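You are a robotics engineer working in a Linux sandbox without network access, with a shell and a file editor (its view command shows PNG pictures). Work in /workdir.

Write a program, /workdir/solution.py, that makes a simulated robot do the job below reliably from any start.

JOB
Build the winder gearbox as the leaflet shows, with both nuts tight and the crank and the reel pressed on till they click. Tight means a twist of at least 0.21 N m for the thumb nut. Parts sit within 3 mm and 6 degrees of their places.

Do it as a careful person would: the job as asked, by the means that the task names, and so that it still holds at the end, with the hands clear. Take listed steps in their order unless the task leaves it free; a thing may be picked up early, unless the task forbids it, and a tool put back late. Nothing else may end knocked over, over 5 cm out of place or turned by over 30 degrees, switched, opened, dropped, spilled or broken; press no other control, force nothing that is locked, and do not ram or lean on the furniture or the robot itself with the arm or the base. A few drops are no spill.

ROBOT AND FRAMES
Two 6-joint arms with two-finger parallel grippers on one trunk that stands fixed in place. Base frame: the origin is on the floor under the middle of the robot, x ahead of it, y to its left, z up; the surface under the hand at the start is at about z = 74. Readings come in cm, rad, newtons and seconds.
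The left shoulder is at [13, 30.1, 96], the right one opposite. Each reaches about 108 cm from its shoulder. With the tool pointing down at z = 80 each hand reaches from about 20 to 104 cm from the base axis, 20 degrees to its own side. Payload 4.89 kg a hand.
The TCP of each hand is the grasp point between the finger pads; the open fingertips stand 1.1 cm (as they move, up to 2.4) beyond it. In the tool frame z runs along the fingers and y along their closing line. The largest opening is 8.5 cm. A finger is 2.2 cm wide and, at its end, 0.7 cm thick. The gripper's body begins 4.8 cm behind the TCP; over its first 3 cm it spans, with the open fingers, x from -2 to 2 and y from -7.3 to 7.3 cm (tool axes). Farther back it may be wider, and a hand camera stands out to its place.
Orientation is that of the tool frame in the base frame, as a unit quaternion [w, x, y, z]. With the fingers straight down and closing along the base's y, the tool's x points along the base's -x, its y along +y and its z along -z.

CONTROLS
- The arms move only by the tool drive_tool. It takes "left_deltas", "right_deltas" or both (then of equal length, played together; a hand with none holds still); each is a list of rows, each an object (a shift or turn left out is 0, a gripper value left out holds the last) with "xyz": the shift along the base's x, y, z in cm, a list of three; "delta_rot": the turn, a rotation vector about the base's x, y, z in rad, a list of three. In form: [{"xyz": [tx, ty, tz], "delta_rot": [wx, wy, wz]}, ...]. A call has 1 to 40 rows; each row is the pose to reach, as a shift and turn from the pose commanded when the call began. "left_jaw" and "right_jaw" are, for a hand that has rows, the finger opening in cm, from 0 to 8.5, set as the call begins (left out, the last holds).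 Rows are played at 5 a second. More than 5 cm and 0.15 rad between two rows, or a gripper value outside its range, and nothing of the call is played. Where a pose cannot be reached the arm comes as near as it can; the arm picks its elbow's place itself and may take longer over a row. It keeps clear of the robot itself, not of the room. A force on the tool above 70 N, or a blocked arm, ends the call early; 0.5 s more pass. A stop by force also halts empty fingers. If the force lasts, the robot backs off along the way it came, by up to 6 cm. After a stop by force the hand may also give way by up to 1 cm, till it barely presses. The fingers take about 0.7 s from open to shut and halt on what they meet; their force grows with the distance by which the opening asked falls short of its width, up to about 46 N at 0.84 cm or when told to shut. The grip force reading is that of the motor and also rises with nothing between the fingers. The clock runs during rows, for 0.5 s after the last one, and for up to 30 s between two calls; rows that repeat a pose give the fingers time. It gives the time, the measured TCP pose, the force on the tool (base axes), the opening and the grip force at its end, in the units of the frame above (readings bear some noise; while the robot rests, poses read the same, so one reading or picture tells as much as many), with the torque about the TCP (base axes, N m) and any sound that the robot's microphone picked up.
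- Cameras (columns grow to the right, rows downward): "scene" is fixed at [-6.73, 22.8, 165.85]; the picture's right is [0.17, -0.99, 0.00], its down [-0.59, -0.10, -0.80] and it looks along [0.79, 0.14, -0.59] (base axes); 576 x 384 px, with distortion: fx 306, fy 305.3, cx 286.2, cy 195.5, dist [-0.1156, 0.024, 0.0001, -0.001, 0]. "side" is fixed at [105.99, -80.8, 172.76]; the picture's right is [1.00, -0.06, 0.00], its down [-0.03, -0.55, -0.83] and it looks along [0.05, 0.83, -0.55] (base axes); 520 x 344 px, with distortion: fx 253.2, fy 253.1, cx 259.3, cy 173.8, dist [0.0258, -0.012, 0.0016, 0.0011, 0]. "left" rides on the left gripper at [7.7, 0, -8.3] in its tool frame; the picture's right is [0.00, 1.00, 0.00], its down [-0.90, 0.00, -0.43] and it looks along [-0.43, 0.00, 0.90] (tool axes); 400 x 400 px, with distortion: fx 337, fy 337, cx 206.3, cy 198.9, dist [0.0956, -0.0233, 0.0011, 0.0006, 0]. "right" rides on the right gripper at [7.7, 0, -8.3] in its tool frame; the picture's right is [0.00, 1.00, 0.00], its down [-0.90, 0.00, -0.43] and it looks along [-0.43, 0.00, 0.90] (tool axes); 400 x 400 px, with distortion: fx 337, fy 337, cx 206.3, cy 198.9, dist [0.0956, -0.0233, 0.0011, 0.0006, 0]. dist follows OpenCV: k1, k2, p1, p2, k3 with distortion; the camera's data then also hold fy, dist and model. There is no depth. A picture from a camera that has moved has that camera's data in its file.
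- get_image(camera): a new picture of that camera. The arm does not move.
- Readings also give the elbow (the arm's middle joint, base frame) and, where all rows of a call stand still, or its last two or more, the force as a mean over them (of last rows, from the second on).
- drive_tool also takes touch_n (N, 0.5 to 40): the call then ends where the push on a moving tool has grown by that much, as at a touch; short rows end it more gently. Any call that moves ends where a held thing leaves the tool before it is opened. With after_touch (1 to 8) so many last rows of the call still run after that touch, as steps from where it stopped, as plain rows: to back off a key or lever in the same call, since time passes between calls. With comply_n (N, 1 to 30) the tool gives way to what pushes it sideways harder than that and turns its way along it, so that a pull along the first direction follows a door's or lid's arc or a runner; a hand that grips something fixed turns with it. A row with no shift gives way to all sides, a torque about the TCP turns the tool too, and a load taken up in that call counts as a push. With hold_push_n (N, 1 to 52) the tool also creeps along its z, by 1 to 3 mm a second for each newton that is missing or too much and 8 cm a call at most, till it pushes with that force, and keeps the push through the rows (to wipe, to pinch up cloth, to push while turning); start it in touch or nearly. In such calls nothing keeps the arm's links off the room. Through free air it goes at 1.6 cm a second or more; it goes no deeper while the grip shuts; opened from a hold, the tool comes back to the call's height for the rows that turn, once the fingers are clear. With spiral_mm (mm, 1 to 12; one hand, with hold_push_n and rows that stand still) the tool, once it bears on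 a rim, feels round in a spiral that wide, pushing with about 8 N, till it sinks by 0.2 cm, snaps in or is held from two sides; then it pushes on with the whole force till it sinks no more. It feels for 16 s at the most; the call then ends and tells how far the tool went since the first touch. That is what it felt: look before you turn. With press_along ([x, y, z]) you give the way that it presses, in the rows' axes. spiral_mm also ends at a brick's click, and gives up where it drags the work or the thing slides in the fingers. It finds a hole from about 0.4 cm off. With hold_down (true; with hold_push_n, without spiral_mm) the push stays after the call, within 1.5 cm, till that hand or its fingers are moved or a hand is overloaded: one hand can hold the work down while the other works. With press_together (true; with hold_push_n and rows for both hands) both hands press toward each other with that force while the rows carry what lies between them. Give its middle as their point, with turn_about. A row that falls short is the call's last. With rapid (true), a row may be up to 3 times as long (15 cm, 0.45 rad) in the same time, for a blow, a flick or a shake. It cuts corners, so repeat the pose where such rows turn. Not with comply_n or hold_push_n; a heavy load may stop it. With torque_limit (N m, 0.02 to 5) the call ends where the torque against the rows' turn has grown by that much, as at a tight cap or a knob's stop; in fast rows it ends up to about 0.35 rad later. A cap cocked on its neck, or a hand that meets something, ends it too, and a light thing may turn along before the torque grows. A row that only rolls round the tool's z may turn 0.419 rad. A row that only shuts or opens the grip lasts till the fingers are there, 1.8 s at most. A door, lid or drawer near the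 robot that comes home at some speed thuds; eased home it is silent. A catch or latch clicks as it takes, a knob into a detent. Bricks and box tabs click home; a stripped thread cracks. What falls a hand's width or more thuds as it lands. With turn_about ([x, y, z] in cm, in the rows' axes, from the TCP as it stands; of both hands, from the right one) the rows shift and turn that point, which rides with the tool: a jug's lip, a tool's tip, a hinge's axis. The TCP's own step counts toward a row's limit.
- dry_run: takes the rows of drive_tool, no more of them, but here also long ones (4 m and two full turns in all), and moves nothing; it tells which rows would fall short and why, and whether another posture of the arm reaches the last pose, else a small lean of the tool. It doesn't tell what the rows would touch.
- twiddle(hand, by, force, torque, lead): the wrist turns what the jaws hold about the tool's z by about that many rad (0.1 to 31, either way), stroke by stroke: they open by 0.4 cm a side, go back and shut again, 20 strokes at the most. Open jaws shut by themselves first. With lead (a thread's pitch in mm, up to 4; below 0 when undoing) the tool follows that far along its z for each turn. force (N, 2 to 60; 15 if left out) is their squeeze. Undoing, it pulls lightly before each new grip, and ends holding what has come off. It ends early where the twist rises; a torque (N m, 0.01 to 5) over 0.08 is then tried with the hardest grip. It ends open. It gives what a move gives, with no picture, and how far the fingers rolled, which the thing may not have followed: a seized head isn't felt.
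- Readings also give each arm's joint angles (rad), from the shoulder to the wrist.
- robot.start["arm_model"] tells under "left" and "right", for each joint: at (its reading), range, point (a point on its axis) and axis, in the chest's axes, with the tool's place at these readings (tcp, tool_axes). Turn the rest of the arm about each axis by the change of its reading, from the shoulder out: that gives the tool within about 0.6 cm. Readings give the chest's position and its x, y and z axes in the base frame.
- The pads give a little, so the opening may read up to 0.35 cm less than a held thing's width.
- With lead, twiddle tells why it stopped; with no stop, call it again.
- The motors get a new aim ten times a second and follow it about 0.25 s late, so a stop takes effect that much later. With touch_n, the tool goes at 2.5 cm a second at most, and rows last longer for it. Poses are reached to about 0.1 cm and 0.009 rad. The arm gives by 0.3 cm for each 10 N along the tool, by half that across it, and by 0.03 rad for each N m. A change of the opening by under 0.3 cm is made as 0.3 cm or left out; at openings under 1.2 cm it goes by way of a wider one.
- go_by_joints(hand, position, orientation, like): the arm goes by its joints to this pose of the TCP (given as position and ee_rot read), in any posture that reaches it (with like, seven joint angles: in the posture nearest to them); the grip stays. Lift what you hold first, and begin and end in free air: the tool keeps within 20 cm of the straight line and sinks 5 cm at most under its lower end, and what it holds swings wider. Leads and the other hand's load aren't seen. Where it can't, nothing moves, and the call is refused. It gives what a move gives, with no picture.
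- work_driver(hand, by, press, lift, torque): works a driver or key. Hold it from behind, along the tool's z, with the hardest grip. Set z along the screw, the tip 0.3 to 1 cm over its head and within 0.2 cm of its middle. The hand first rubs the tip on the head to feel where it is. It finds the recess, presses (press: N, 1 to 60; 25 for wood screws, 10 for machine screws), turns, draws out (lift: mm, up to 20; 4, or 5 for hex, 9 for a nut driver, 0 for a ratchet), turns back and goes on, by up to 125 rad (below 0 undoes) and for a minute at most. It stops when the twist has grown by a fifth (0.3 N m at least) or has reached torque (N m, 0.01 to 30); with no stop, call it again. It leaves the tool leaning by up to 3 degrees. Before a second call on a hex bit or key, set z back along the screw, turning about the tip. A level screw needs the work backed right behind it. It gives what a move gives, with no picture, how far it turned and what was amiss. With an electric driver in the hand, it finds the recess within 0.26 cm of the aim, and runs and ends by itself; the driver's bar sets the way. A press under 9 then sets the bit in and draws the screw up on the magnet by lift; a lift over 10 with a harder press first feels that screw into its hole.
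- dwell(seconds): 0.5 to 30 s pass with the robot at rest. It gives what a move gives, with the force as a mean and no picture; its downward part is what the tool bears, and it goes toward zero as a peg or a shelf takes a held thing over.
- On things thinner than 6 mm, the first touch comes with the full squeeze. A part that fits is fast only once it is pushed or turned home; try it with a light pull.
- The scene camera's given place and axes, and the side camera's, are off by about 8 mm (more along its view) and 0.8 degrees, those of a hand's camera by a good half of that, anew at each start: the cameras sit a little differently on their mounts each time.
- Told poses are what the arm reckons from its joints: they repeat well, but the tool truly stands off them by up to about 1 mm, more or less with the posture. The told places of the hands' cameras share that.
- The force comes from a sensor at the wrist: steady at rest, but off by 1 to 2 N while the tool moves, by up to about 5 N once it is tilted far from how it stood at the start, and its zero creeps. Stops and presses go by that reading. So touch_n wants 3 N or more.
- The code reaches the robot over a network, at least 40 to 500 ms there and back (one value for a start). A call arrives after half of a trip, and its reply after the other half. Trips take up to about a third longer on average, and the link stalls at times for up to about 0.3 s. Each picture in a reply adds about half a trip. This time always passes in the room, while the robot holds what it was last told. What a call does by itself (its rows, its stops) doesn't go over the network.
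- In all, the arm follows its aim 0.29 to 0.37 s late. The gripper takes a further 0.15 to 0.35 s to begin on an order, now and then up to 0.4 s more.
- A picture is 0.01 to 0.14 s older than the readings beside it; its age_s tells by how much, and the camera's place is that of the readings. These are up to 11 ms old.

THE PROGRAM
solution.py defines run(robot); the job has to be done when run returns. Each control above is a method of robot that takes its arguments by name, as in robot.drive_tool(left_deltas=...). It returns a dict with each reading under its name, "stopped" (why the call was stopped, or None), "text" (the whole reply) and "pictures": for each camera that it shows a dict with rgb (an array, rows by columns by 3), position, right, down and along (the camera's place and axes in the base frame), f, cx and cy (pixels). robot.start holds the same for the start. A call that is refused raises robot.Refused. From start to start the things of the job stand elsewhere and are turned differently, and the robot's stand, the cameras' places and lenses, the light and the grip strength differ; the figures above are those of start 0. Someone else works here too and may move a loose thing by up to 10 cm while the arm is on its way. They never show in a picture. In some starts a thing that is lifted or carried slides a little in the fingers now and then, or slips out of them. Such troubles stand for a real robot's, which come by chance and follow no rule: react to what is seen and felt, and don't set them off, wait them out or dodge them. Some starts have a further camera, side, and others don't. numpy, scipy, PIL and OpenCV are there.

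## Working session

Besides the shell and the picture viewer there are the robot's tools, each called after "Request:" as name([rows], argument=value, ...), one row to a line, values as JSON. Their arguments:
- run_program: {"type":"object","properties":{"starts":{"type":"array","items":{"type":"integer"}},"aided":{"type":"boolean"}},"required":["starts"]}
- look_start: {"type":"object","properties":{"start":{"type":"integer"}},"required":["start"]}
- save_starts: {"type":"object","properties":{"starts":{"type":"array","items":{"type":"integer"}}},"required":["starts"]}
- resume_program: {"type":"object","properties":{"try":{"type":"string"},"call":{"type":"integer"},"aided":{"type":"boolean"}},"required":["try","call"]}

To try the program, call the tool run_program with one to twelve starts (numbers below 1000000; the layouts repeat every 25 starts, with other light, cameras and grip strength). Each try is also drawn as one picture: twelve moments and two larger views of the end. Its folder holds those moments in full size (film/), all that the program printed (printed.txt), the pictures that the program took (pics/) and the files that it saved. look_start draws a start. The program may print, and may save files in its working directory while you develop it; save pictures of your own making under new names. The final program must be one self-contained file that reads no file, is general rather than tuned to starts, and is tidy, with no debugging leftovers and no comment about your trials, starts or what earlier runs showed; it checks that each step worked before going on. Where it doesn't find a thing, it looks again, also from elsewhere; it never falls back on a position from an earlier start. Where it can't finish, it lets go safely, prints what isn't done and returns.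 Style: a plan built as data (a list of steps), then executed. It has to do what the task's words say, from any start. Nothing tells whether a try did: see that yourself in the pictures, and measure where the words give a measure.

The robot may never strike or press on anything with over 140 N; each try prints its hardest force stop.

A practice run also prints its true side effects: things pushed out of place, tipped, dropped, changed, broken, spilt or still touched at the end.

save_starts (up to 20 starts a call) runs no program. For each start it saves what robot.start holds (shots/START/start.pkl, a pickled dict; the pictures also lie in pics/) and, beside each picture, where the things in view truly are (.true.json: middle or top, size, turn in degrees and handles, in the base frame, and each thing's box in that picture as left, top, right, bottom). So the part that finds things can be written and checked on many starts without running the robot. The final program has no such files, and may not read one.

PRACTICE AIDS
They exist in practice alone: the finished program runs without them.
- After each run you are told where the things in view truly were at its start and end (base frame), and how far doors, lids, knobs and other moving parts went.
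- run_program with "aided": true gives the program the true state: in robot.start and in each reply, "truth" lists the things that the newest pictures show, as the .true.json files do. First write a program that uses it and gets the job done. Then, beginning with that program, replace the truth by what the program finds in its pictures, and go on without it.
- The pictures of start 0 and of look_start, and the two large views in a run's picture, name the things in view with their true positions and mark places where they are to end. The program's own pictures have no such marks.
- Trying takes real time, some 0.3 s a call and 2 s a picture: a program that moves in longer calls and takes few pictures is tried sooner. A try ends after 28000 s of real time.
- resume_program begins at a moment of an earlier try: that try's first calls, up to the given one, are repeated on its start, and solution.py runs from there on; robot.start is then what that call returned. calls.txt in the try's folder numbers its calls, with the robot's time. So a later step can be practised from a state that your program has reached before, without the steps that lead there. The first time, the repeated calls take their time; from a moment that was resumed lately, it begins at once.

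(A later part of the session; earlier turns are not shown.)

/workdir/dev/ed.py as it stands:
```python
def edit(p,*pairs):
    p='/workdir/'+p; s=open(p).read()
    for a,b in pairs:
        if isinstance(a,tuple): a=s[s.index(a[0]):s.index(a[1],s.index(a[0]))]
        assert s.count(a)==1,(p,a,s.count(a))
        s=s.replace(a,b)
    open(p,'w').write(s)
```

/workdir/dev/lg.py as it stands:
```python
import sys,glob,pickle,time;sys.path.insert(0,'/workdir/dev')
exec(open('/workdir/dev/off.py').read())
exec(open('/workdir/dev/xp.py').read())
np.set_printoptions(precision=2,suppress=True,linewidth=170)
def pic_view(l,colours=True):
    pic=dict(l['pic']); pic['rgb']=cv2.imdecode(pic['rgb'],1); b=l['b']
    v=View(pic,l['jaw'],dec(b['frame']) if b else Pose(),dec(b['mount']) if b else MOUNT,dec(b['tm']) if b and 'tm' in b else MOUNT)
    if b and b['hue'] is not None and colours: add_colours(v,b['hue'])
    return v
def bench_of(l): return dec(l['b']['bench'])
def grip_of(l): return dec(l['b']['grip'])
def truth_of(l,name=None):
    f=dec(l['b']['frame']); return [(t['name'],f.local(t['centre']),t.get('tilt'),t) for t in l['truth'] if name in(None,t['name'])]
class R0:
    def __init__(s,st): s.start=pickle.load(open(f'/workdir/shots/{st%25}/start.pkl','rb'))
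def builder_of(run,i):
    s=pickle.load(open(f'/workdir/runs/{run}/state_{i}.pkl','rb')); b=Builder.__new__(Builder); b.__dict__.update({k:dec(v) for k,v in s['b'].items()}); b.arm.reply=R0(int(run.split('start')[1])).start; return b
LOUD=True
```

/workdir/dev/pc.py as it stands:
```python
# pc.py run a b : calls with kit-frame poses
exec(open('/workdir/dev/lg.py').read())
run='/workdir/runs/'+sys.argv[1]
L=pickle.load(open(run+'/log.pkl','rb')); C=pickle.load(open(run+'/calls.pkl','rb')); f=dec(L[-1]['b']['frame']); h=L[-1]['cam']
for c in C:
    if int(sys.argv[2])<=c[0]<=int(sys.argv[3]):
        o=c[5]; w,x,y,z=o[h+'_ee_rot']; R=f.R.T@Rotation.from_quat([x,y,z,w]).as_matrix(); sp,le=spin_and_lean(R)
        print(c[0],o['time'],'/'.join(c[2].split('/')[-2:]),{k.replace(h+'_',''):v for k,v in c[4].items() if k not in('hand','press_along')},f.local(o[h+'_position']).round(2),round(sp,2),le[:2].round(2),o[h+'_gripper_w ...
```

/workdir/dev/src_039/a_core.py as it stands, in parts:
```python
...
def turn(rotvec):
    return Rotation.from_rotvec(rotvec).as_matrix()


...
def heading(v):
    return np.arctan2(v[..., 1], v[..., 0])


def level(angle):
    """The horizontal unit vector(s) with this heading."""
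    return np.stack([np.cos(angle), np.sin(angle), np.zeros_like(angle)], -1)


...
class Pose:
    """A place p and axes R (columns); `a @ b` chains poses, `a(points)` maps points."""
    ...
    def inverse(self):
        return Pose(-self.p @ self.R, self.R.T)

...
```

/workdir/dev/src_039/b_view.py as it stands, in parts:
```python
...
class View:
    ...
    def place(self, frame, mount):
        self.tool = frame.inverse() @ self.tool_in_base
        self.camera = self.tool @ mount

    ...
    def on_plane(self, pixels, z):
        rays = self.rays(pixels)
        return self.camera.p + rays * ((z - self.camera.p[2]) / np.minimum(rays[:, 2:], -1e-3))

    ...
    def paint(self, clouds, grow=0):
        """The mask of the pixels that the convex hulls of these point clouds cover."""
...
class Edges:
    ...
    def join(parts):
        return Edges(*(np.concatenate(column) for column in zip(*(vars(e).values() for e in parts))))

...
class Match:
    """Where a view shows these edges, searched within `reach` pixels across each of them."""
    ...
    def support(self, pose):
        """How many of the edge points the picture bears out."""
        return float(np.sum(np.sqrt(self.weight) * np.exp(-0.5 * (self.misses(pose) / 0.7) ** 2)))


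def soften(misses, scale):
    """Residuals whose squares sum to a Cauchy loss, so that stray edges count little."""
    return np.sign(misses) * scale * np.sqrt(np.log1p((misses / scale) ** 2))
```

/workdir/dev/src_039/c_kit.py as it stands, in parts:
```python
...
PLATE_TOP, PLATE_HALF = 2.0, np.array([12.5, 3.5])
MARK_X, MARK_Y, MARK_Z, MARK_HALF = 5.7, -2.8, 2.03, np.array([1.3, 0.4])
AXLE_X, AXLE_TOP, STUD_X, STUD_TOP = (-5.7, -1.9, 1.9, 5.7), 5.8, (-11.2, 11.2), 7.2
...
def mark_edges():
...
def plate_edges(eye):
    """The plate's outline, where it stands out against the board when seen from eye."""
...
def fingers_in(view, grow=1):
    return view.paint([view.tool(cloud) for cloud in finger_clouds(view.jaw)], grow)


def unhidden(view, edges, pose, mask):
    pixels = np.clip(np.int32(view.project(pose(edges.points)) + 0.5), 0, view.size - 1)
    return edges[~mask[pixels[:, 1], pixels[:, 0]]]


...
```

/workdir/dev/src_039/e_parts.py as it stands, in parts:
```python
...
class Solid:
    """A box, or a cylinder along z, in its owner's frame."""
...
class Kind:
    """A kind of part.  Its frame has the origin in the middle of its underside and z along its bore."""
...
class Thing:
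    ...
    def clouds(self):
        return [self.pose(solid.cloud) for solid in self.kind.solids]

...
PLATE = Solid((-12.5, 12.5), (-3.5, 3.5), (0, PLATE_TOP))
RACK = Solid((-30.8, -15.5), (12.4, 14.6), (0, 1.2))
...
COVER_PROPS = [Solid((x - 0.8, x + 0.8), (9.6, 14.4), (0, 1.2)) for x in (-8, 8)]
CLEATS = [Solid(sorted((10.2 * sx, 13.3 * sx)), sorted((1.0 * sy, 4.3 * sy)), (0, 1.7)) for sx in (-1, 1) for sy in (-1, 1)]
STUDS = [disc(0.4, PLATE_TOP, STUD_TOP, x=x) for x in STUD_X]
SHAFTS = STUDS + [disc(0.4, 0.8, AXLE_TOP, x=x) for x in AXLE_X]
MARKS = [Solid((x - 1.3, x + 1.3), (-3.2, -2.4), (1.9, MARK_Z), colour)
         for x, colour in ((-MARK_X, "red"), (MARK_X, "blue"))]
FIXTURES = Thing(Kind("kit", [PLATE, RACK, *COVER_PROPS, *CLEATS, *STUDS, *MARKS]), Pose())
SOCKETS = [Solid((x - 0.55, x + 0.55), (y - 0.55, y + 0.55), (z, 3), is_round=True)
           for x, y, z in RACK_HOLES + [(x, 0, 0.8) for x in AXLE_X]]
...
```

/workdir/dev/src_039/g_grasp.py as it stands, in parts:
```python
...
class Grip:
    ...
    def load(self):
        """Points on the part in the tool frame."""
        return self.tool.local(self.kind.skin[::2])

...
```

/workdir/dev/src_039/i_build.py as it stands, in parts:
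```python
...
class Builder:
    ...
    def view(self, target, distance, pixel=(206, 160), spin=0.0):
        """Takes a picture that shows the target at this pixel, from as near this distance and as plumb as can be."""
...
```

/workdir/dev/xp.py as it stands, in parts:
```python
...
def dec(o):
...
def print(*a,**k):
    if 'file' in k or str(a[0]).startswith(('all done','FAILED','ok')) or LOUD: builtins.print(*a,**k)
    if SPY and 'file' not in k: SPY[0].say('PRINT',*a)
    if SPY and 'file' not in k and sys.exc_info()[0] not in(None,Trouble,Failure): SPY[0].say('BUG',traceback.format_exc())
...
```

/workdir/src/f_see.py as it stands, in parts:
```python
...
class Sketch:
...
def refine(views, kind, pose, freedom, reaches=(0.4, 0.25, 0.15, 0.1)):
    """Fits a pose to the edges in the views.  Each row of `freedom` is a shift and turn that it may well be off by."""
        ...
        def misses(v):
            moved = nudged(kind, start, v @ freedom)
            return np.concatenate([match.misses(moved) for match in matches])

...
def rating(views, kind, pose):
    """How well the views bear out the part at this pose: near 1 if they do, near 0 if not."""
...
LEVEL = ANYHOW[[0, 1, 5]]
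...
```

```bash
cd /workdir; cat > dev/t_bd.py <<'E'
exec(open('/workdir/dev/lg.py').read())
run=sys.argv[1]; a,b=int(sys.argv[2]),int(sys.argv[3])
L=pickle.load(open(f'/workdir/runs/{run}/log.pkl','rb'))
for k in range(a,b+1):
    l=L[k-1]
    print(k,l['n'],[(n[:12],c,t.get('turn',t.get('turned'))) for n,c,_,t in truth_of(l) if n in('gearbox base','gearbox kit board','acrylic cover')])
E
python3 dev/t_bd.py 039_start286 88 104; python3 dev/pc.py 039_start286 265 312 | cut -c1-200
```

```text
88 257 [('acrylic cove', array([ 0.08, 11.97,  1.42]), None)]
89 259 [('acrylic cove', array([ 0.08, 11.97,  1.42]), None), ('gearbox kit ', array([0.06, 3.91, 0.02]), None), ('gearbox base', array([ 0.12, -0.12,  3.52]), None)]
90 261 [('acrylic cove', array([ 0.08, 11.97,  1.42]), None), ('gearbox kit ', array([0.06, 3.91, 0.02]), None), ('gearbox base', array([ 0.12, -0.12,  3.52]), None)]
91 263 [('acrylic cove', array([ 0.08, 11.97,  1.42]), None), ('gearbox kit ', array([0.06, 3.91, 0.02]), None), ('gearbox base', array([ 0.12, -0.12,  3.52]), None)]
92 265 [('acrylic cove', array([ 0.08, 11.97,  1.42]), None), ('gearbox kit ', array([0.06, 3.91, 0.02]), None), ('gearbox base', array([ 0.12, -0.12,  3.52]), None)]
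93 267 [('acrylic cove', array([ 0.08, 11.97,  1.42]), None), ('gearbox kit ', array([0.06, 3.91, 0.02]), None), ('gearbox base', array([ 0.12, -0.12,  3.52]), None)]
94 279 [('acrylic cove', array([ 0.15, 12.32,  1.42]), None)]
95 281 [('acrylic cove', array([ 0.15, 12.32,  1.42]), None), ('gearbox kit ', array([-0.01,  4.41,  0.02]), None)]
96 283 [('acrylic cove', array([ 0.15, 12.32,  1.42]), None), ('gearbox kit ', array([-0.01,  4.41,  0.02]), None), ('gearbox base', array([0.05, 0.37, 3.52]), None)]
97 295 [('acrylic cove', array([ 0.15, 12.32,  1.42]), None)]
98 297 [('acrylic cove', array([ 0.15, 12.32,  1.42]), None), ('gearbox base', array([0.05, 0.37, 3.52]), None), ('gearbox kit ', array([-0.01,  4.41,  0.02]), None)]
99 299 [('acrylic cove', array([ 0.15, 12.32,  1.42]), None), ('gearbox base', array([0.05, 0.37, 3.52]), None), ('gearbox kit ', array([-0.01,  4.41,  0.02]), None)]
100 306 [('acrylic cove', array([ 0.15, 12.32,  1.42]), None), ('gearbox base', array([0.05, 0.37, 3.52]), None)]
101 313 [('acrylic cove', array([ 0.15, 12.32,  1.42]), None), ('gearbox base', array([0.05, 0.37, 3.52]), None)]
102 316 [('acrylic cove', array([ 0.15, 12.32,  1.42]), None)]
103 318 [('acrylic cove', array([ 0.15, 12.32,  1.42]), None)]
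104 320 [('acrylic cove', array([ 0.15, 12.32,  1.42]), None), ('gearbox base', array([0.05, 0.37, 3.52]), None)]
266 676.2 take/travel {'deltas': 12, 'jaw': 4.55} [-13.99  12.81   5.39] 0.0 [-0.   -0.01] 4.59 [ 0.7 -0.1  0.2] None
268 677.3 pick/take {'deltas': 1} [-13.96  12.8    5.4 ] 0.01 [0. 0.] 4.59 [ 0.3 -0.6  0. ] None
269 679.6 pick/take {'touch_n': 6, 'deltas': 8} [-13.94  12.83   2.28] 0.01 [0. 0.] 4.59 [-0.  -0.4  0.4] None
270 681.4 pick/take {'deltas': 2, 'jaw': 0.0} [-14.    12.57   2.39] 0.01 [-0.01  0.  ] 0.75 [ 0.4 -8.1  1.7] None
271 682.7 pick/take {'deltas': 3} [-13.95  12.86   3.77] 0.0 [0. 0.] 0.75 [ 0.1 -0.8 -0.2] None
272 683.7 put_down/travel {'deltas': 1} [-13.92  12.81   6.82] 0.0 [0. 0.] 0.75 [ 0.9 -0.8 -0.2] None
273 686.1 put_down/travel {'deltas': 8} [-25.06   4.73   4.88] 0.06 [-0.01  0.  ] 0.75 [ 0.5 -0.5 -0.3] None
274 689.3 fetch/put_down {'touch_n': 4, 'deltas': 13} [-25.05   4.75   2.37] 0.06 [-0.01  0.  ] 0.75 [-0.5 -0.4  0.9] stopped in row 13 (left hand): the force on the to
275 691.0 fetch/put_down {'deltas': 2, 'jaw': 4.55} [-25.04   4.74   2.37] 0.06 [-0.01  0.  ] 4.56 [-0.1 -1.   0.3] None
276 692.4 put_down/withdraw {'deltas': 3} [-25.05   4.73   3.35] 0.06 [-0.01  0.  ] 4.56 [-0.  -0.6 -0.4] None
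277 693.8 put_down/withdraw {'deltas': 3} [-25.02   4.69   5.36] 0.06 [-0.01  0.  ] 4.56 [-0.1 -0.4 -0.7] None
278 696.9 inspect/travel {'deltas': 11, 'jaw': 8.5} [-30.71   1.65  10.98] -0.76 [0. 0.] 8.53 [ 0.3 -0.7  0.2] None
280 699.4 inspect/travel {'deltas': 8, 'jaw': 8.5} [-22.8    9.82  11.12] -0.76 [0. 0.] 8.53 [-0.2 -0.8  0. ] None
282 704.5 take/travel {'deltas': 13, 'jaw': 2.6} [-23.14   4.85   5.44] 0.06 [-0.02  0.34] 2.58 [-0.4 -0.8  0.1] None
284 705.6 pick/take {'deltas': 1} [-23.66   4.83   5.46] 0.07 [-0.02  0.34] 2.58 [-0.  -1.1 -0.4] None
285 707.7 pick/take {'touch_n': 6, 'deltas': 7} [-24.67   4.77   2.68] 0.07 [-0.02  0.34] 2.55 [-0.2 -1.3 -0.2] None
286 709.2 pick/take {'deltas': 2, 'jaw': 0.0} [-24.67   4.77   2.68] 0.07 [-0.02  0.35] 0.75 [-0.5 -1.6 -0.2] None
287 710.6 pick/take {'deltas': 3} [-24.66   4.77   4.13] 0.07 [-0.02  0.35] 0.75 [-0.6 -1.  -0.7] None
288 711.6 put_down/travel {'deltas': 1} [-24.69   4.77   6.15] 0.07 [-0.02  0.35] 0.75 [-0.4 -1.3  0. ] None
289 717.1 put_down/travel {'deltas': 24} [-26.93  -5.18   6.84] 1.18 [ 1.13 -0.46] 0.75 [ 0.1 -3.8 -1.9] None
290 720.7 fetch/put_down {'touch_n': 4, 'deltas': 14} [-26.91  -5.23   3.84] 1.18 [ 1.13 -0.46] 0.75 [-0.4 -3.7 -1.6] None
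291 722.4 fetch/put_down {'deltas': 2, 'jaw': 2.6} [-26.91  -5.23   3.84] 1.18 [ 1.13 -0.46] 2.55 [-0.3 -4.  -1.6] None
292 723.8 put_down/withdraw {'deltas': 3} [-27.23  -6.1    4.21] 1.18 [ 1.13 -0.46] 2.55 [ 0.1 -3.9 -1.4] None
293 725.1 put_down/withdraw {'deltas': 3} [-27.99  -7.83   4.93] 1.18 [ 1.13 -0.46] 2.55 [-0.2 -3.6 -1.6] None
294 731.5 inspect/travel {'deltas': 28, 'jaw': 8.5} [-30.54  -6.68  12.65] -0.7 [ 0. -0.] 8.53 [-0.2 -0.6  0. ] None
296 734.0 inspect/travel {'deltas': 8, 'jaw': 8.5} [-23.19   2.08  12.66] -0.7 [0. 0.] 8.53 [ 0.1 -0.9  0.1] None
298 736.9 take/travel {'deltas': 6, 'jaw': 2.6} [-26.    -3.09   8.1 ] -0.66 [0. 0.] 2.65 [ 0.4 -1.2 -0.1] None
300 738.0 pick/take {'deltas': 1} [-26.    -3.09   8.11] -0.67 [0. 0.] 2.65 [ 0.1 -1.   0.1] None
301 740.1 pick/take {'touch_n': 6, 'deltas': 7} [-26.    -3.11   5.08] -0.67 [0. 0.] 2.65 [ 0.2 -0.8  0.4] None
302 742.2 pick/take {'deltas': 2, 'jaw': 0.0} [-26.    -3.11   5.08] -0.67 [0. 0.] 0.82 [ 0.1 -0.8  0.8] None
303 743.6 pick/take {'deltas': 3} [-25.92  -3.05   6.57] -0.67 [-0. -0.] 0.82 [-0.3 -0.4 -0.9] None
304 745.0 carry/travel {'deltas': 3} [-25.97  -3.07  14.57] -0.67 [0. 0.] 0.82 [ 0.3 -0.8 -0.4] None
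305 747.9 carry/travel {'deltas': 11} [-5.68 -0.17  8.86] 0.0 [-0. -0.] 0.82 [-0.2 -1.1  0.2] None
307 749.4 lower/carry {'touch_n': 5, 'deltas': 3} [-5.68 -0.09  7.57] 0.0 [-0. -0.] 0.82 [ 0.3 -0.4 -0.2] None
308 751.2 fit/lower {'touch_n': 5, 'deltas': 12} [-5.7  -0.12  7.08] 0.0 [-0. -0.] 0.82 [-0.1 -0.7  0.8] stopped in row 6 (left hand): the force on the too
309 760.3 fit/lower {'hold_push_n': 15, 'spiral_mm': 4, 'deltas': 3} [-5.7   0.38  5.85] 0.0 [0.01 0.  ] 0.82 [-0.1 -0.8  1.2] stopped in row 3 (left hand): it sank and bears ag
310 762.0 fit/let_go {'deltas': 2, 'jaw': 2.6} [-5.7   0.38  5.85] 0.0 [0.01 0.  ] 2.65 [-0.  -1.   0.3] None
311 763.4 let_go/withdraw {'deltas': 3} [-5.68  0.38  6.82] 0.0 [0.01 0.  ] 2.65 [ 0.1 -0.7  0.1] None
312 764.8 let_go/withdraw {'deltas': 3} [-5.68  0.38  8.83] 0.0 [0.01 0.  ] 2.65 [-0.4 -0.8 -0.1] None
```

```bash
cd /workdir; cat src/d_arm.py; sed -n 1,149p src/b_view.py
```

```text
# ---------------------------------------------------------------- the arm

FLIP = np.diag([1.0, -1.0, -1.0])          # the tool's axes with the fingers down and the camera toward +x


def tool_axes(spin, lean=(0, 0, 0)):
    """Fingers down with the camera toward heading `spin`, then tipped by the rotation vector `lean`."""
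    return turn(lean) @ turn(spin * Z) @ FLIP


def spin_and_lean(R):
    lean = swing(-Z, R[:, 2])
    return heading((turn(-lean) @ R)[:, 0]), lean


class Arm:
    """One arm with its elbow up, steered in `frame`."""
    LINKS, SIDE, WRIST, TOOL = 81.7, 13.4, 10.0, 24.2      # its lengths
    FOLD, ROLL, LOW = 61.0, 2.95, 16.5                     # the limits of its posture

    def __init__(self, robot, hand):
        self.robot, self.hand = robot, hand
        self.hub_in_base = np.add(robot.start["arm_model"][hand]["point"][0], robot.start["chest position"])
        self.sign = -1.0 if hand == "left" else 1.0
        self.frame, self.mount, self.told_mount = Pose(), MOUNT, MOUNT
        self.reply, self.bias, self.sounds = robot.start, np.zeros(3), []
        self.aim_in_base = self.told

    @property
    def told(self):
        w, x, y, z = self.reply[self.hand + "_ee_rot"]
        return Pose(self.reply[self.hand + "_position"], Rotation.from_quat([x, y, z, w]).as_matrix())

    @property
    def pose(self):
        """Where the tool is, as the last reply tells it."""
        return self.frame.inverse() @ self.told.shifted(self.bias)

    @property
    def aim(self):
        """Where the tool was last sent."""
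        return self.frame.inverse() @ self.aim_in_base

    @property
    def hub(self):
        return self.frame.local(self.hub_in_base)

    @property
    def jaw(self):
        return float(self.reply[self.hand + "_gripper_width"])

    @property
    def force(self):
        return np.array(self.reply[self.hand + "_contact_force"]) @ self.frame.R

    @property
    def has_clicked(self):
        return self.sounds[-1:] in (["snap"], ["click"])

    def posture(self, p, R):
        """At these poses: the reach that the arm has to spare, the roll of its last joint and its wrist's height."""
        wrist = p - self.TOOL * R[..., 2] - self.hub
        radius = np.hypot(wrist[..., 0], wrist[..., 1])
        azimuth = heading(wrist) - self.sign * np.arcsin(np.minimum(self.SIDE / radius, 1))
        fifth = unit(np.cross(R[..., 2], level(azimuth + np.pi / 2)))
        fourth = wrist - self.WRIST * fifth
        spare = self.LINKS - np.hypot((fourth * level(azimuth)).sum(-1), fourth[..., 2])
        roll = np.arctan2((fifth * R[..., 1]).sum(-1), -(fifth * R[..., 0]).sum(-1))
        return spare, roll, fourth[..., 2] + self.hub[2]

    def reaches(self, p, R, margin=0.8):
        spare, roll, height = self.posture(p, R)
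        return (spare > margin) & (spare < self.FOLD) & (np.abs(roll) < self.ROLL) & (height > self.LOW)

    def call(self, control, **arguments):
        """Runs a control after which the tool's aim is wherever it has ended."""
        self.reply = getattr(self.robot, control)(**arguments)
        self.aim_in_base = self.told.shifted(self.bias)
        self.listen(self.reply)
        return self.reply

    def listen(self, reply):
        for line in reply["text"].splitlines():
            self.sounds += re.findall(r"snap|click|pop", line.partition("heard:")[2])

    def is_at(self, goal):
        return np.linalg.norm(self.pose.p - goal.p) < 0.5 and np.linalg.norm(rotvec(self.pose.R @ goal.R.T)) < 0.1

    def drive(self, poses, jaw=None, **options):
        """Plays these poses as rows; tells why the call was stopped, if it was."""
        start, goals = self.aim_in_base, [self.frame @ pose for pose in poses]
        options[self.hand + "_deltas"] = [{"xyz": (goal.p - start.p).tolist(),
                                           "delta_rot": rotvec(goal.R @ start.R.T).tolist()} for goal in goals]
        if jaw is not None:
            options[self.hand + "_jaw"] = float(np.clip(jaw, 0, 8.5))
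        stopped = self.call("drive_tool", **options)["stopped"]
        if not stopped and "hold_push_n" not in options and self.is_at(poses[-1]):
            self.aim_in_base = goals[-1]
        return stopped

    def push(self, poses, force, **options):
        """Plays these poses while pushing with this force, and then eases off till the tool barely presses."""
        self.drive(poses, hold_push_n=force, **options)
        for _ in range(6):
            if self.force[2] < 3:
                break
            self.drive([self.aim.shifted(0.04 * self.force[2] * Z)] * 2)
            self.aim_in_base = self.told.shifted(self.bias)

    def path(self, start, goal, step, twist=0.13):
        """Rows from start to goal that roll the tool the way round which its last joint allows."""
        (spin0, lean0), (spin1, lean1) = spin_and_lean(start.R), spin_and_lean(goal.R)
        roll = self.posture(start.p, start.R)[1] - self.posture(goal.p, goal.R)[1]
        spin = wrap(spin1 - spin0)
        if abs(spin) > 0.3:
            spin = roll + wrap(spin - roll)
        count = np.linalg.norm(goal.p - start.p) / step, (abs(spin) + np.linalg.norm(lean1 - lean0)) / twist
        count = max(1, int(np.ceil(max(count))))
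        return [Pose(start.p + t * (goal.p - start.p), tool_axes(spin0 + t * spin, lean0 + t * (lean1 - lean0)))
                for t in np.arange(1, count + 1) / count]

    def go(self, *goals, jaw=None, step=3.5, settle=1, **options):
        """Moves straight from goal to goal; tells why it was stopped, if it was."""
        rows, start = [], self.aim
        for goal in goals:
            rows += self.path(start, goal, step)
            start = goal
        rows += [start] * settle
        while rows:
            turned = np.cumsum([np.linalg.norm(rotvec(b.R @ a.R.T)) for a, b in zip([self.aim] + rows, rows)])
            count = min(40, int(np.sum(turned < 2.8)))
            stopped = self.drive(rows[:count], jaw, **options)
            if stopped:
                return stopped
            rows = rows[count:]
        return None

    def set_jaw(self, jaw):
        return self.drive([self.aim] * 2, jaw)

    def look(self):
        """A picture from the hand's camera; the tool must rest in free air."""
        reply = self.robot.get_image(camera=self.hand)
        self.listen(reply)
        view = View(reply["pictures"][self.hand], self.jaw, self.frame, self.mount, self.told_mount)
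        self.bias = view.tool_in_base.p - self.told.p
        self.aim_in_base = view.tool_in_base
        return view


# ---------------------------------------------------------------- pictures

MOUNT = Pose([7.7, 0.0, -8.3], turn([-0.3488, -0.3488, 1.5424]))   # the camera's usual place on the tool


def finger_tip(jaw):
    """How far the finger tips stand beyond the TCP at this opening."""
    return np.sqrt(33.05 - (jaw / 2 - 0.55) ** 2) - 3.3


class View:
    """One picture of a hand's camera, with the tool's pose and the opening at that time."""

    def __init__(self, picture, jaw, frame, mount, told_mount):
        self.rgb = np.asarray(picture["rgb"], np.float32)
        self.focal = np.array([picture["f"], picture.get("fy", picture["f"])], float)
        self.centre = np.array([picture["cx"], picture["cy"]], float)
        self.dist = np.array(picture.get("dist", np.zeros(5)), float)
        axes = np.column_stack([picture["right"], picture["down"], picture["along"]])
        self.tool_in_base = Pose(picture["position"], turn(rotvec(axes))) @ told_mount.inverse()
        self.jaw = jaw
        self.size = np.array(self.rgb.shape[1::-1])
        smooth = cv2.GaussianBlur(self.rgb, (0, 0), 0.6)
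        red, green, blue = np.moveaxis(smooth, -1, 0)
        self.tones = np.dstack([(red + green + blue) / 3, red - green, (red + green) / 2 - blue])
        self.shades = {}
        self.place(frame, mount)

    def place(self, frame, mount):
        self.tool = frame.inverse() @ self.tool_in_base
        self.camera = self.tool @ mount

    def project(self, points, camera=None):
        local = (camera or self.camera).local(points)
        xy = local[..., :2] / np.maximum(local[..., 2:], 0.1)
        x, y = np.moveaxis(np.clip(xy, -1.5, 1.5), -1, 0)
        k1, k2, p1, p2, k3 = self.dist
        r2 = x * x + y * y
        gain = 1 + r2 * (k1 + r2 * (k2 + r2 * k3))
        return np.stack([x * gain + 2 * p1 * x * y + p2 * (r2 + 2 * x * x),
                         y * gain + 2 * p2 * x * y + p1 * (r2 + 2 * y * y)], -1) * self.focal + self.centre

    def rays(self, pixels):
        matrix = np.array([[self.focal[0], 0, self.centre[0]], [0, self.focal[1], self.centre[1]], [0, 0, 1]])
        xy = cv2.undistortPoints(np.array(pixels, float).reshape(-1, 1, 2), matrix, self.dist)[:, 0]
        return unit(np.column_stack([xy, np.ones(len(xy))])) @ self.camera.R.T

    def on_plane(self, pixels, z):
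        rays = self.rays(pixels)
        return self.camera.p + rays * ((z - self.camera.p[2]) / np.minimum(rays[:, 2:], -1e-3))

    def scale(self, point):
        """Pixels per cm at this point."""
        return self.focal[0] / np.linalg.norm(point - self.camera.p)

    def within(self, pixels, margin=3):
        return np.all((pixels >= margin) & (pixels <= self.size - 1 - margin), -1)

    def sample(self, image, pixels):
        grid = np.asarray(pixels, np.float32)
        flat = grid.reshape(len(grid), -1, 2)
        values = cv2.remap(image, flat, None, cv2.INTER_LINEAR, borderMode=cv2.BORDER_REPLICATE)
        return values.reshape(grid.shape[:-1] + image.shape[2:])

    def paint(self, clouds, grow=0):
        """The mask of the pixels that the convex hulls of these point clouds cover."""
        mask = np.zeros(self.rgb.shape[:2], np.uint8)
        for cloud in clouds:
            hull = cv2.convexHull(np.int32(self.project(cloud) * 16))
            cv2.fillConvexPoly(mask, hull, 1, shift=4)
        return cv2.dilate(mask, np.ones((2 * grow + 1,) * 2, np.uint8)) > 0


@dataclass
class Edges:
    """Points on a thing's edges, each with the edge's direction and its outward side."""
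    points: np.ndarray
    along: np.ndarray
    outward: np.ndarray
    contrast: np.ndarray        # the outward change of tones to look for; all 0 for any change

    @staticmethod
    def line(a, b, outward, count, contrast=(0, 0, 0)):
        rows = (np.tile(np.array(v, float), (count, 1)) for v in (unit(np.subtract(b, a)), outward, contrast))
        return Edges(np.linspace(a, b, count), *rows)

    @staticmethod
    def circle(centre, radius, angles, contrast=(0, 0, 0)):
        return Edges(centre + radius * level(angles), level(angles + np.pi / 2), level(angles),
                     np.tile(np.array(contrast, float), (len(angles), 1)))

    @staticmethod
    def join(parts):
        return Edges(*(np.concatenate(column) for column in zip(*(vars(e).values() for e in parts))))

    def __getitem__(self, keep):
        return Edges(*(column[keep] for column in vars(self).values()))


BRIGHTER = (1, 0, 0)


class Match:
    """Where a view shows these edges, searched within `reach` pixels across each of them."""
    STEP, FAINT = 0.5, 2.5

    def __init__(self, view, edges, pose, reach, image=None):
        pixels = view.project(pose(edges.points))
        along = view.project(pose(edges.points + 0.02 * edges.along)) - pixels
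        outward = view.project(pose(edges.points + 0.02 * edges.outward)) - pixels
        normal = unit(along[:, ::-1] * [1, -1])
        normal[(normal * outward).sum(1) < 0] *= -1
        seen = view.within(pixels, reach + 2)
        edges, pixels, normal = edges[seen], pixels[seen], normal[seen]
        self.view, self.count = view, len(pixels)
        if not self.count:
            self.points, self.pixels, self.normal, self.weight = np.zeros((0, 3)), pixels, normal, np.zeros(0)
            return
        steps = np.arange(-reach - 1.5, reach + 1.6, self.STEP)
        profile = view.sample(view.tones if image is None else image, pixels[:, None] + steps[:, None] * normal[:, None])
        slope = (profile[:, 3:] + profile[:, 2:-1] - profile[:, 1:-2] - profile[:, :-3]) / (4 * self.STEP)
        steps = (steps[3:] + steps[:-3]) / 2
        signed = (slope * edges.contrast[:, None]).sum(-1)
        strength = np.where(edges.contrast.any(1)[:, None], signed, np.linalg.norm(slope, axis=-1))
        before, here, after = strength[:, :-2], strength[:, 1:-1], strength[:, 2:]
        peaks = np.where((here >= before) & (here > after), np.maximum(here, 0), 0)
        best = np.argmax(peaks * np.exp(-0.8 * (steps[1:-1] / reach) ** 2), 1)
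        rows = np.arange(self.count)
        before, here, after = before[rows, best], here[rows, best], after[rows, best]
        offset = steps[best + 1] + self.STEP * (before - after) / (2 * np.minimum(before - 2 * here + after, -1e-6))
        found = peaks[rows, best] > self.FAINT
        self.points, self.normal = edges.points[found], normal[found]
        self.pixels = (pixels + offset[:, None] * normal)[found]
        self.weight = np.minimum(here[found] / 14, 1)

    def misses(self, pose, camera=None):
        """How far each edge point of the thing at this pose lies from where it was seen."""
        return ((self.view.project(pose(self.points), camera) - self.pixels) * self.normal).sum(1)

    def support(self, pose):
        """How many of the edge points the picture bears out."""
        return float(np.sum(np.sqrt(self.weight) * np.exp(-0.5 * (self.misses(pose) / 0.7) ** 2)))


def soften(misses, scale):
    """Residuals whose squares sum to a Cauchy loss, so that stray edges count little."""
    return np.sign(misses) * scale * np.sqrt(np.log1p((misses / scale) ** 2))
```

```bash
cd /workdir; cp -r src dev/src_041; python3 - <<'E'
exec(open('dev/ed.py').read())
edit('src/e_parts.py',
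('''MARKS = [Solid((x - 1.3, x + 1.3), (-3.2, -2.4), (1.9, MARK_Z), colour)
         for x, colour in ((-MARK_X, "red"), (MARK_X, "blue"))]
FIXTURES = Thing(Kind("kit", [PLATE, RACK, *COVER_PROPS, *CLEATS, *STUDS, *MARKS]), Pose())
''','''MARKS = Kind("marks", [Solid((x - 1.3, x + 1.3), (-3.2, -2.4), (PLATE_TOP, MARK_Z), colour)
                       for x, colour in ((-MARK_X, "red"), (MARK_X, "blue"))], bores=(0, 0))
FIXTURES = Thing(Kind("kit", [PLATE, RACK, *COVER_PROPS, *CLEATS, *STUDS, *MARKS.solids]), Pose())
'''))
E
grep -n "MARKS" src/*.py dev/xp.py
cat > dev/t_fp.py <<'E'
exec(open('/workdir/dev/lg.py').read())
rng=np.random.default_rng(0); ends=np.array([[x,0,2.] for x in STUD_X])
for d in sorted(glob.glob('/workdir/runs/03[49]_*')):
    L=pickle.load(open(d+'/log.pkl','rb')); k0=next(i for i,l in enumerate(L) if l['b'] and l['b']['hue'] is not None)
    out=[]
    for k in (k0-4,):
        l=dict(L[k]); l['b']=L[k0]['b']; v=pic_view(l); f=dec(l['b']['frame']); m=dec(l['b']['mount'])
        for size in (0,0.4,0.8,1.2):
            a=rng.uniform(0,6.3); off=Pose(size*level(a),turn(rng.uniform(-1,1)*size*0.04*Z))
            v.place(f@off.inverse(),m); v.shades={}
            s=refine([v],MARKS,Pose(),2*LEVEL,(1.2,0.8,0.5,0.25,0.15))
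            out.append('%.2f/%.2f'%(np.linalg.norm(s(ends)-off(ends),axis=1).max(),rating([v],MARKS,s)))
    print(d[-12:],out,v.camera.p)
E
python3 dev/t_fp.py
```

```text
src/e_parts.py:169:MARKS = Kind("marks", [Solid((x - 1.3, x + 1.3), (-3.2, -2.4), (PLATE_TOP, MARK_Z), colour)
src/e_parts.py:171:FIXTURES = Thing(Kind("kit", [PLATE, RACK, *COVER_PROPS, *CLEATS, *STUDS, *MARKS.solids]), Pose())
034_start175 ['0.24/0.77', '0.23/0.77', '0.24/0.77', '0.25/0.77'] [ -0.56 -13.38  29.04]
034_start177 ['0.23/0.77', '0.24/0.76', '0.24/0.76', '0.25/0.76'] [ -0.29 -14.09  28.88]
034_start178 ['0.14/0.82', '0.15/0.82', '0.14/0.82', '0.07/0.81'] [ -0.62 -12.96  28.02]
034_start180 ['0.20/0.80', '0.20/0.80', '0.18/0.81', '0.18/0.81'] [ -0.23 -13.58  28.5 ]
034_start183 ['0.18/0.83', '0.18/0.83', '0.18/0.83', '0.14/0.82'] [  0.82 -12.56  28.45]
034_start185 ['0.16/0.79', '0.16/0.79', '0.17/0.78', '0.16/0.78'] [  0.56 -11.31  28.45]
034_start187 ['0.23/0.79', '0.23/0.79', '0.22/0.79', '0.23/0.79'] [  0.2  -11.93  30.32]
034_start193 ['0.22/0.79', '0.22/0.78', '0.22/0.78', '0.22/0.78'] [  1.25 -12.47  29.7 ]
034_start194 ['0.17/0.81', '0.18/0.81', '0.18/0.81', '0.14/0.80'] [ -0.32 -13.52  28.61]
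034_start196 ['0.19/0.83', '0.19/0.83', '0.16/0.82', '0.17/0.82'] [  1.2  -12.95  28.72]
034_start197 ['0.23/0.81', '0.23/0.81', '0.23/0.81', '0.09/0.79'] [  0.58 -14.38  29.41]
034_start199 ['0.21/0.81', '0.20/0.81', '0.20/0.82', '0.20/0.81'] [  0.66 -13.38  28.51]
039_start277 ['0.22/0.80', '0.22/0.80', '0.23/0.80', '0.22/0.79'] [  1.11 -14.38  28.72]
039_start278 ['0.14/0.81', '0.15/0.81', '0.15/0.81', '0.08/0.79'] [ -0.79 -14.03  29.81]
039_start279 ['0.20/0.80', '0.20/0.80', '0.20/0.80', '0.18/0.80'] [  0.38 -13.46  28.63]
039_start280 ['0.18/0.78', '0.18/0.79', '0.18/0.78', '0.15/0.79'] [  0.04 -12.93  28.46]
039_start281 ['0.20/0.79', '0.20/0.79', '0.20/0.80', '0.20/0.79'] [ -0.19 -11.17  28.33]
039_start282 ['0.15/0.78', '0.15/0.78', '0.16/0.78', '0.13/0.79'] [ -0.03 -14.28  28.81]
039_start283 ['0.14/0.82', '0.14/0.82', '0.15/0.82', '0.14/0.81'] [  0.63 -12.64  29.1 ]
039_start284 ['0.19/0.75', '0.19/0.75', '0.19/0.74', '0.19/0.74'] [  0.21 -13.79  29.68]
039_start285 ['0.22/0.83', '0.23/0.83', '0.22/0.83', '0.23/0.82'] [  0.57 -12.03  28.94]
039_start286 ['0.15/0.82', '0.15/0.82', '0.15/0.82', '0.10/0.82'] [  0.56 -13.51  27.79]
039_start287 ['0.18/0.79', '0.18/0.79', '0.18/0.79', '0.18/0.79'] [  2.08 -11.46  29.13]
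039_start288 ['0.31/0.79', '0.31/0.79', '0.30/0.79', '0.22/0.79'] [  1.1  -13.17  30.04]
```

```bash
cd /workdir; cat > dev/t_fp2.py <<'E'
exec(open('/workdir/dev/lg.py').read())
for d in sorted(glob.glob('/workdir/runs/039_*'))[:8]:
    L=pickle.load(open(d+'/log.pkl','rb')); k0=next(i for i,l in enumerate(L) if l['b'] and l['b']['hue'] is not None)
    out=[]
    for k in (k0-4,k0-3):
        l=dict(L[k]); l['b']=L[k0]['b']; v=pic_view(l)
        s=refine([v],MARKS,Pose(),2*LEVEL,(1.2,0.8,0.5,0.25,0.15))
        out.append((s.p[:2],round(heading(s.R[:,0]),4),round(rating([v],MARKS,s),2)))
    print(d[-12:],out)
l=dict(L[k0-4]); l['b']=L[k0]['b']; v=pic_view(l)
im=np.uint8(v.rgb); c=np.uint8(np.dstack([v.colours['red'],0*v.colours['red'],v.colours['blue']])*255)
im=np.vstack([im[170:270],c[170:270]]); cv2.imwrite('dev/a.png',cv2.resize(im[...,::-1],None,fx=3,fy=3,interpolation=cv2.INTER_NEAREST))
E
python3 dev/t_fp2.py
```

```text
039_start277 [(array([ 0.06, -0.08]), np.float64(-0.0118), 0.8), (array([ 0.  , -0.07]), np.float64(-0.0092), 0.8)]
039_start278 [(array([ 0.03, -0.05]), np.float64(-0.008), 0.81), (array([ 0.01, -0.04]), np.float64(-0.0073), 0.76)]
039_start279 [(array([-0.  , -0.07]), np.float64(-0.0115), 0.8), (array([ 0.03, -0.04]), np.float64(-0.0111), 0.82)]
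039_start280 [(array([ 0.04, -0.07]), np.float64(-0.0094), 0.78), (array([ 0.04, -0.06]), np.float64(-0.0114), 0.81)]
039_start281 [(array([ 0.05, -0.07]), np.float64(-0.0111), 0.79), (array([ 0.  , -0.07]), np.float64(-0.0105), 0.79)]
039_start282 [(array([ 0.01, -0.07]), np.float64(-0.0074), 0.78), (array([ 0.03, -0.04]), np.float64(-0.0084), 0.83)]
039_start283 [(array([ 0.01, -0.05]), np.float64(-0.0082), 0.82), (array([ 0.03, -0.05]), np.float64(-0.0093), 0.83)]
039_start284 [(array([ 0.01, -0.08]), np.float64(-0.01), 0.75), (array([ 0.07, -0.06]), np.float64(-0.0149), 0.81)]
```

View /workdir/dev/a.png

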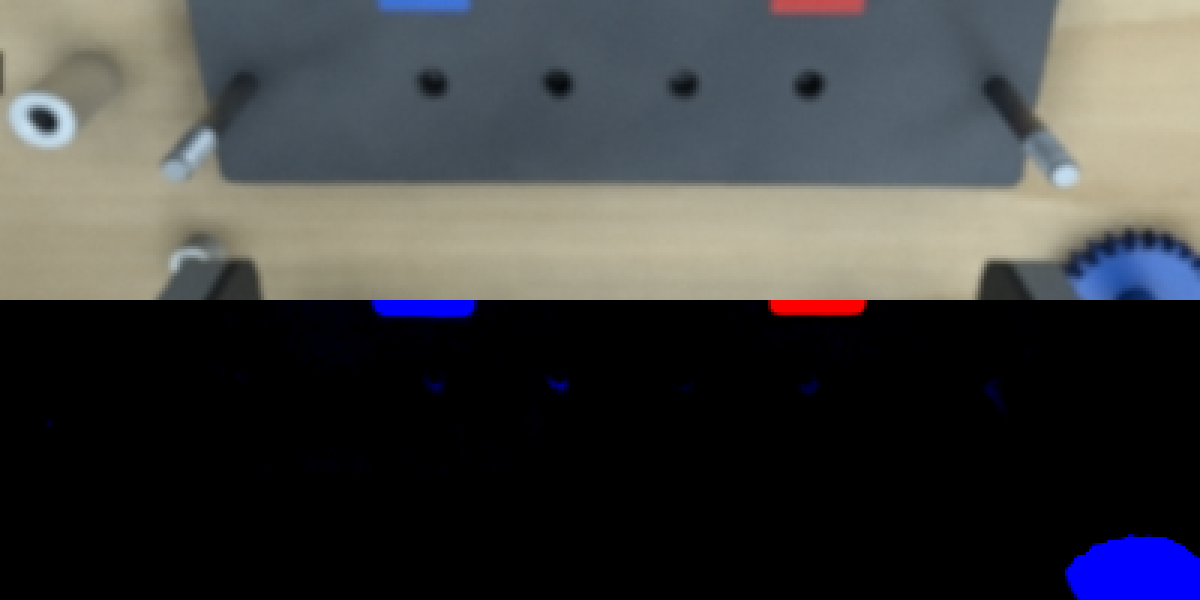

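```bash
cd /workdir; cp dev/src_041/e_parts.py src/e_parts.py; cat >> src/c_kit.py <<'E'
def plate_shift(view, clouds):
    """How far the plate, with these point clouds on it, stands off its place, and how well the view bears that out."""
    def unpack(v):
        return Pose([*v[:2], 0], turn(0.1 * v[2] * Z))

    def residuals(v):
        return np.r_[np.sqrt(match.weight) * soften(match.misses(unpack(v)), reach / 4), v]

    values = np.zeros(3)
    for reach in (16, 9, 5, 3, 2, 1.5):
        pose, edges = unpack(values), mark_edges() if reach > 4 else plate_edges(view.camera.p)
        covered = fingers_in(view, 4) | view.paint(map(pose, clouds), 3)
        match = Match(view, unhidden(view, edges, pose, covered), pose, reach)
        values = least_squares(residuals, values).x
    return unpack(values), match.support(unpack(values)) / (match.count + 3)


E
cat > dev/t_fp.py <<'E'
exec(open('/workdir/dev/lg.py').read())
rng=np.random.default_rng(0); ends=np.array([[x,0,2.] for x in STUD_X])
for d in sorted(glob.glob('/workdir/runs/03[49]_*')):
    L=pickle.load(open(d+'/log.pkl','rb')); k0=next(i for i,l in enumerate(L) if l['b'] and l['b']['hue'] is not None)
    out=[]
    for k in (k0-4,):
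        l=dict(L[k]); l['b']=L[k0]['b']; v=pic_view(l); f=dec(l['b']['frame']); m=dec(l['b']['mount'])
        for size in (0,0.4,0.8,1.2,1.6,3):
            a=rng.uniform(0,6.3); off=Pose(size*level(a),turn(rng.uniform(-1,1)*size*0.04*Z))
            v.place(f@off.inverse(),m); v.shades={}
            s,q=plate_shift(v,[])
            out.append('%.2f/%.2f'%(np.linalg.norm(s(ends)-off(ends),axis=1).max(),q))
    print(d[-12:],out)
E
python3 dev/t_fp.py
```

```text
034_start175 ['0.04/0.89', '0.04/0.89', '0.04/0.89', '0.04/0.88', '0.04/0.88', '4.41/0.01']
034_start177 ['0.02/0.87', '0.02/0.87', '0.02/0.87', '0.02/0.87', '0.02/0.87', '3.26/0.02']
034_start178 ['0.01/0.90', '0.01/0.90', '0.01/0.90', '0.01/0.90', '1.00/0.47', '2.15/0.29']
034_start180 ['0.02/0.91', '0.02/0.91', '0.02/0.91', '0.02/0.91', '0.02/0.91', '3.18/0.05']
034_start183 ['0.02/0.88', '0.02/0.88', '0.02/0.88', '0.02/0.88', '1.51/0.38', '3.00/0.12']
034_start185 ['0.02/0.91', '0.02/0.91', '0.02/0.91', '0.02/0.91', '2.42/0.11', '3.12/0.10']
034_start187 ['0.01/0.89', '0.01/0.89', '0.01/0.89', '0.01/0.89', '0.01/0.89', '2.98/0.20']
034_start193 ['0.02/0.92', '0.01/0.92', '0.02/0.92', '0.02/0.92', '0.02/0.92', '3.00/0.12']
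034_start194 ['0.02/0.91', '0.01/0.91', '0.02/0.91', '0.01/0.92', '3.13/0.11', '3.23/0.06']
034_start196 ['0.02/0.92', '0.02/0.92', '0.02/0.92', '0.02/0.92', '0.02/0.92', '3.93/0.02']
034_start197 ['0.02/0.91', '0.02/0.91', '0.02/0.90', '0.02/0.91', '1.01/0.47', '1.97/0.31']
034_start199 ['0.01/0.90', '0.01/0.90', '0.01/0.91', '0.01/0.91', '1.32/0.43', '3.97/0.01']
039_start277 ['0.03/0.93', '0.03/0.93', '0.03/0.93', '0.03/0.93', '1.06/0.47', '3.14/0.14']
039_start278 ['0.02/0.91', '0.02/0.90', '0.02/0.91', '0.02/0.90', '0.02/0.91', '3.59/0.14']
039_start279 ['0.02/0.89', '0.02/0.88', '0.02/0.89', '0.02/0.88', '0.02/0.88', '2.75/0.10']
039_start280 ['0.01/0.88', '0.01/0.88', '0.01/0.88', '0.01/0.88', '1.48/0.38', '3.33/0.04']
039_start281 ['0.02/0.89', '0.02/0.88', '0.02/0.88', '0.02/0.89', '0.53/0.55', '3.77/0.02']
039_start282 ['0.02/0.91', '0.02/0.91', '0.02/0.91', '0.02/0.91', '1.35/0.40', '3.09/0.07']
039_start283 ['0.03/0.94', '0.03/0.94', '0.03/0.94', '0.03/0.94', '1.00/0.49', '3.36/0.07']
039_start284 ['0.02/0.83', '0.02/0.83', '0.02/0.83', '0.02/0.83', '0.02/0.83', '2.95/0.20']
039_start285 ['0.02/0.92', '0.01/0.91', '0.02/0.92', '0.01/0.91', '1.04/0.45', '2.62/0.08']
039_start286 ['0.01/0.91', '0.01/0.90', '0.01/0.90', '0.01/0.90', '0.01/0.90', '3.77/0.04']
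039_start287 ['0.02/0.88', '0.02/0.88', '0.02/0.88', '0.02/0.88', '0.94/0.47', '4.15/0.02']
039_start288 ['0.01/0.88', '0.01/0.88', '0.01/0.88', '0.01/0.88', '0.89/0.49', '3.16/0.08']
```

```bash
cd /workdir; cat > dev/t_fp3.py <<'E'
exec(open('/workdir/dev/lg.py').read())
rng=np.random.default_rng(0); ends=np.array([[x,0,2.] for x in STUD_X]); rows=[]
for d in sorted(glob.glob('/workdir/runs/03[49]_*')):
    L=pickle.load(open(d+'/log.pkl','rb')); out=[]
    for k,l in enumerate(L):
        if not l['b'] or l['b']['hue'] is None or l['jaw']<8: continue
        v=pic_view(l,False); c=v.on_plane([[206,160]],2)[0]
        if abs(c[0])>7 or abs(c[1])>5 or v.camera.p[2]<24: continue
        B=bench_of(l); clouds=[c for t in B.fitted+B.loose for c in t.clouds()]
        s,q=plate_shift(v,clouds); m0=np.linalg.norm(s(ends)-ends,axis=1).max()
        f=dec(l['b']['frame']); m=dec(l['b']['mount']); off=Pose(0.7*level(rng.uniform(0,6.3)),turn(rng.uniform(-1,1)*0.03*Z))
        v.place(f@off.inverse(),m); s2,q2=plate_shift(v,clouds); e=np.linalg.norm(s2(ends)-(off@s)(ends),axis=1).max()
        out.append('%d:%.2f/%.2f %.2f/%.2f'%(len(B.fitted),m0,q,e,q2))
    print(d[-12:],' | '.join(out))
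E
python3 dev/t_fp3.py
```

```text
034_start175 3:0.03/0.89 0.00/0.89 | 5:0.04/0.86 0.00/0.86
034_start177 5:0.03/0.82 0.00/0.82 | 7:0.03/0.83 0.01/0.80
034_start178 1:0.02/0.89 0.00/0.89
034_start180 1:0.02/0.85 0.00/0.84
034_start183 
034_start185 1:0.02/0.89 0.00/0.89 | 11:0.01/0.90 0.00/0.90
034_start187 2:0.02/0.83 0.01/0.71 | 7:0.03/0.80 0.00/0.80 | 11:0.07/0.86 0.00/0.86
034_start193 1:0.02/0.87 0.00/0.88 | 1:0.02/0.88 0.00/0.88 | 1:0.01/0.86 0.00/0.86 | 9:0.03/0.91 0.00/0.91
034_start194 
034_start196 0:0.02/0.94 0.00/0.94 | 3:0.03/0.82 0.00/0.82 | 5:0.03/0.92 0.00/0.92 | 5:0.03/0.91 0.00/0.91 | 5:0.02/0.88 0.00/0.93 | 14:0.06/0.92 0.00/0.91
034_start197 2:0.03/0.90 0.00/0.90 | 6:0.02/0.93 0.00/0.93
034_start199 4:0.02/0.87 0.00/0.87 | 4:0.03/0.86 0.00/0.86 | 4:0.02/0.85 0.00/0.85
039_start277 2:0.02/0.83 0.00/0.83 | 7:0.04/0.90 0.00/0.84 | 7:0.03/0.86 0.00/0.86
039_start278 0:0.02/0.92 0.00/0.93 | 7:0.02/0.89 0.00/0.89
039_start279 1:0.02/0.88 0.00/0.88 | 1:0.01/0.86 0.00/0.86 | 1:0.03/0.85 0.00/0.85 | 4:0.02/0.88 0.00/0.88 | 5:0.03/0.87 0.00/0.86 | 13:0.03/0.90 0.00/0.91 | 13:0.07/0.86 0.01/0.86 | 13:0.04/0.87 0.01/0.88 | 14:0.12/0.75 0.03/0.75 | 17:0.04/0.87 0.01/0.87 | 17:0.02/0.87 0.00/0.87 | 17:0.05/0.86 0.00/0.86 | 17:0.06/0.87 0.00/0.87 | 17:0.03/0.87 0.00/0.87 | 17:0.06/0.85 0.00/0.85
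039_start280 1:0.02/0.85 0.00/0.85 | 5:0.02/0.85 0.00/0.85
039_start281 1:0.06/0.87 0.00/0.87
039_start282 5:0.02/0.86 0.00/0.87 | 13:0.03/0.76 0.00/0.76 | 13:0.02/0.92 0.00/0.92 | 13:0.04/0.90 0.01/0.90 | 13:0.03/0.91 0.00/0.91 | 13:0.01/0.91 0.00/0.91
039_start283 4:0.03/0.91 0.00/0.91 | 6:0.03/0.92 0.01/0.89 | 14:0.07/0.91 0.00/0.91
039_start284 3:0.04/0.85 0.01/0.84 | 5:0.09/0.79 0.00/0.79 | 6:0.11/0.78 0.00/0.79 | 10:0.09/0.80 0.60/0.49 | 17:0.04/0.78 0.00/0.79
039_start285 1:0.02/0.92 0.00/0.92 | 3:0.06/0.91 0.00/0.91
039_start286 2:0.07/0.88 0.00/0.88 | 2:0.07/0.86 0.00/0.86 | 4:0.63/0.93 0.00/0.93 | 8:0.60/0.84 0.00/0.84 | 9:0.62/0.90 0.00/0.90
039_start287 0:0.05/0.80 0.00/0.80 | 13:1.30/0.29 0.04/0.25 | 13:0.05/0.79 0.58/0.85 | 13:0.00/0.00 0.78/0.00
039_start288 
```

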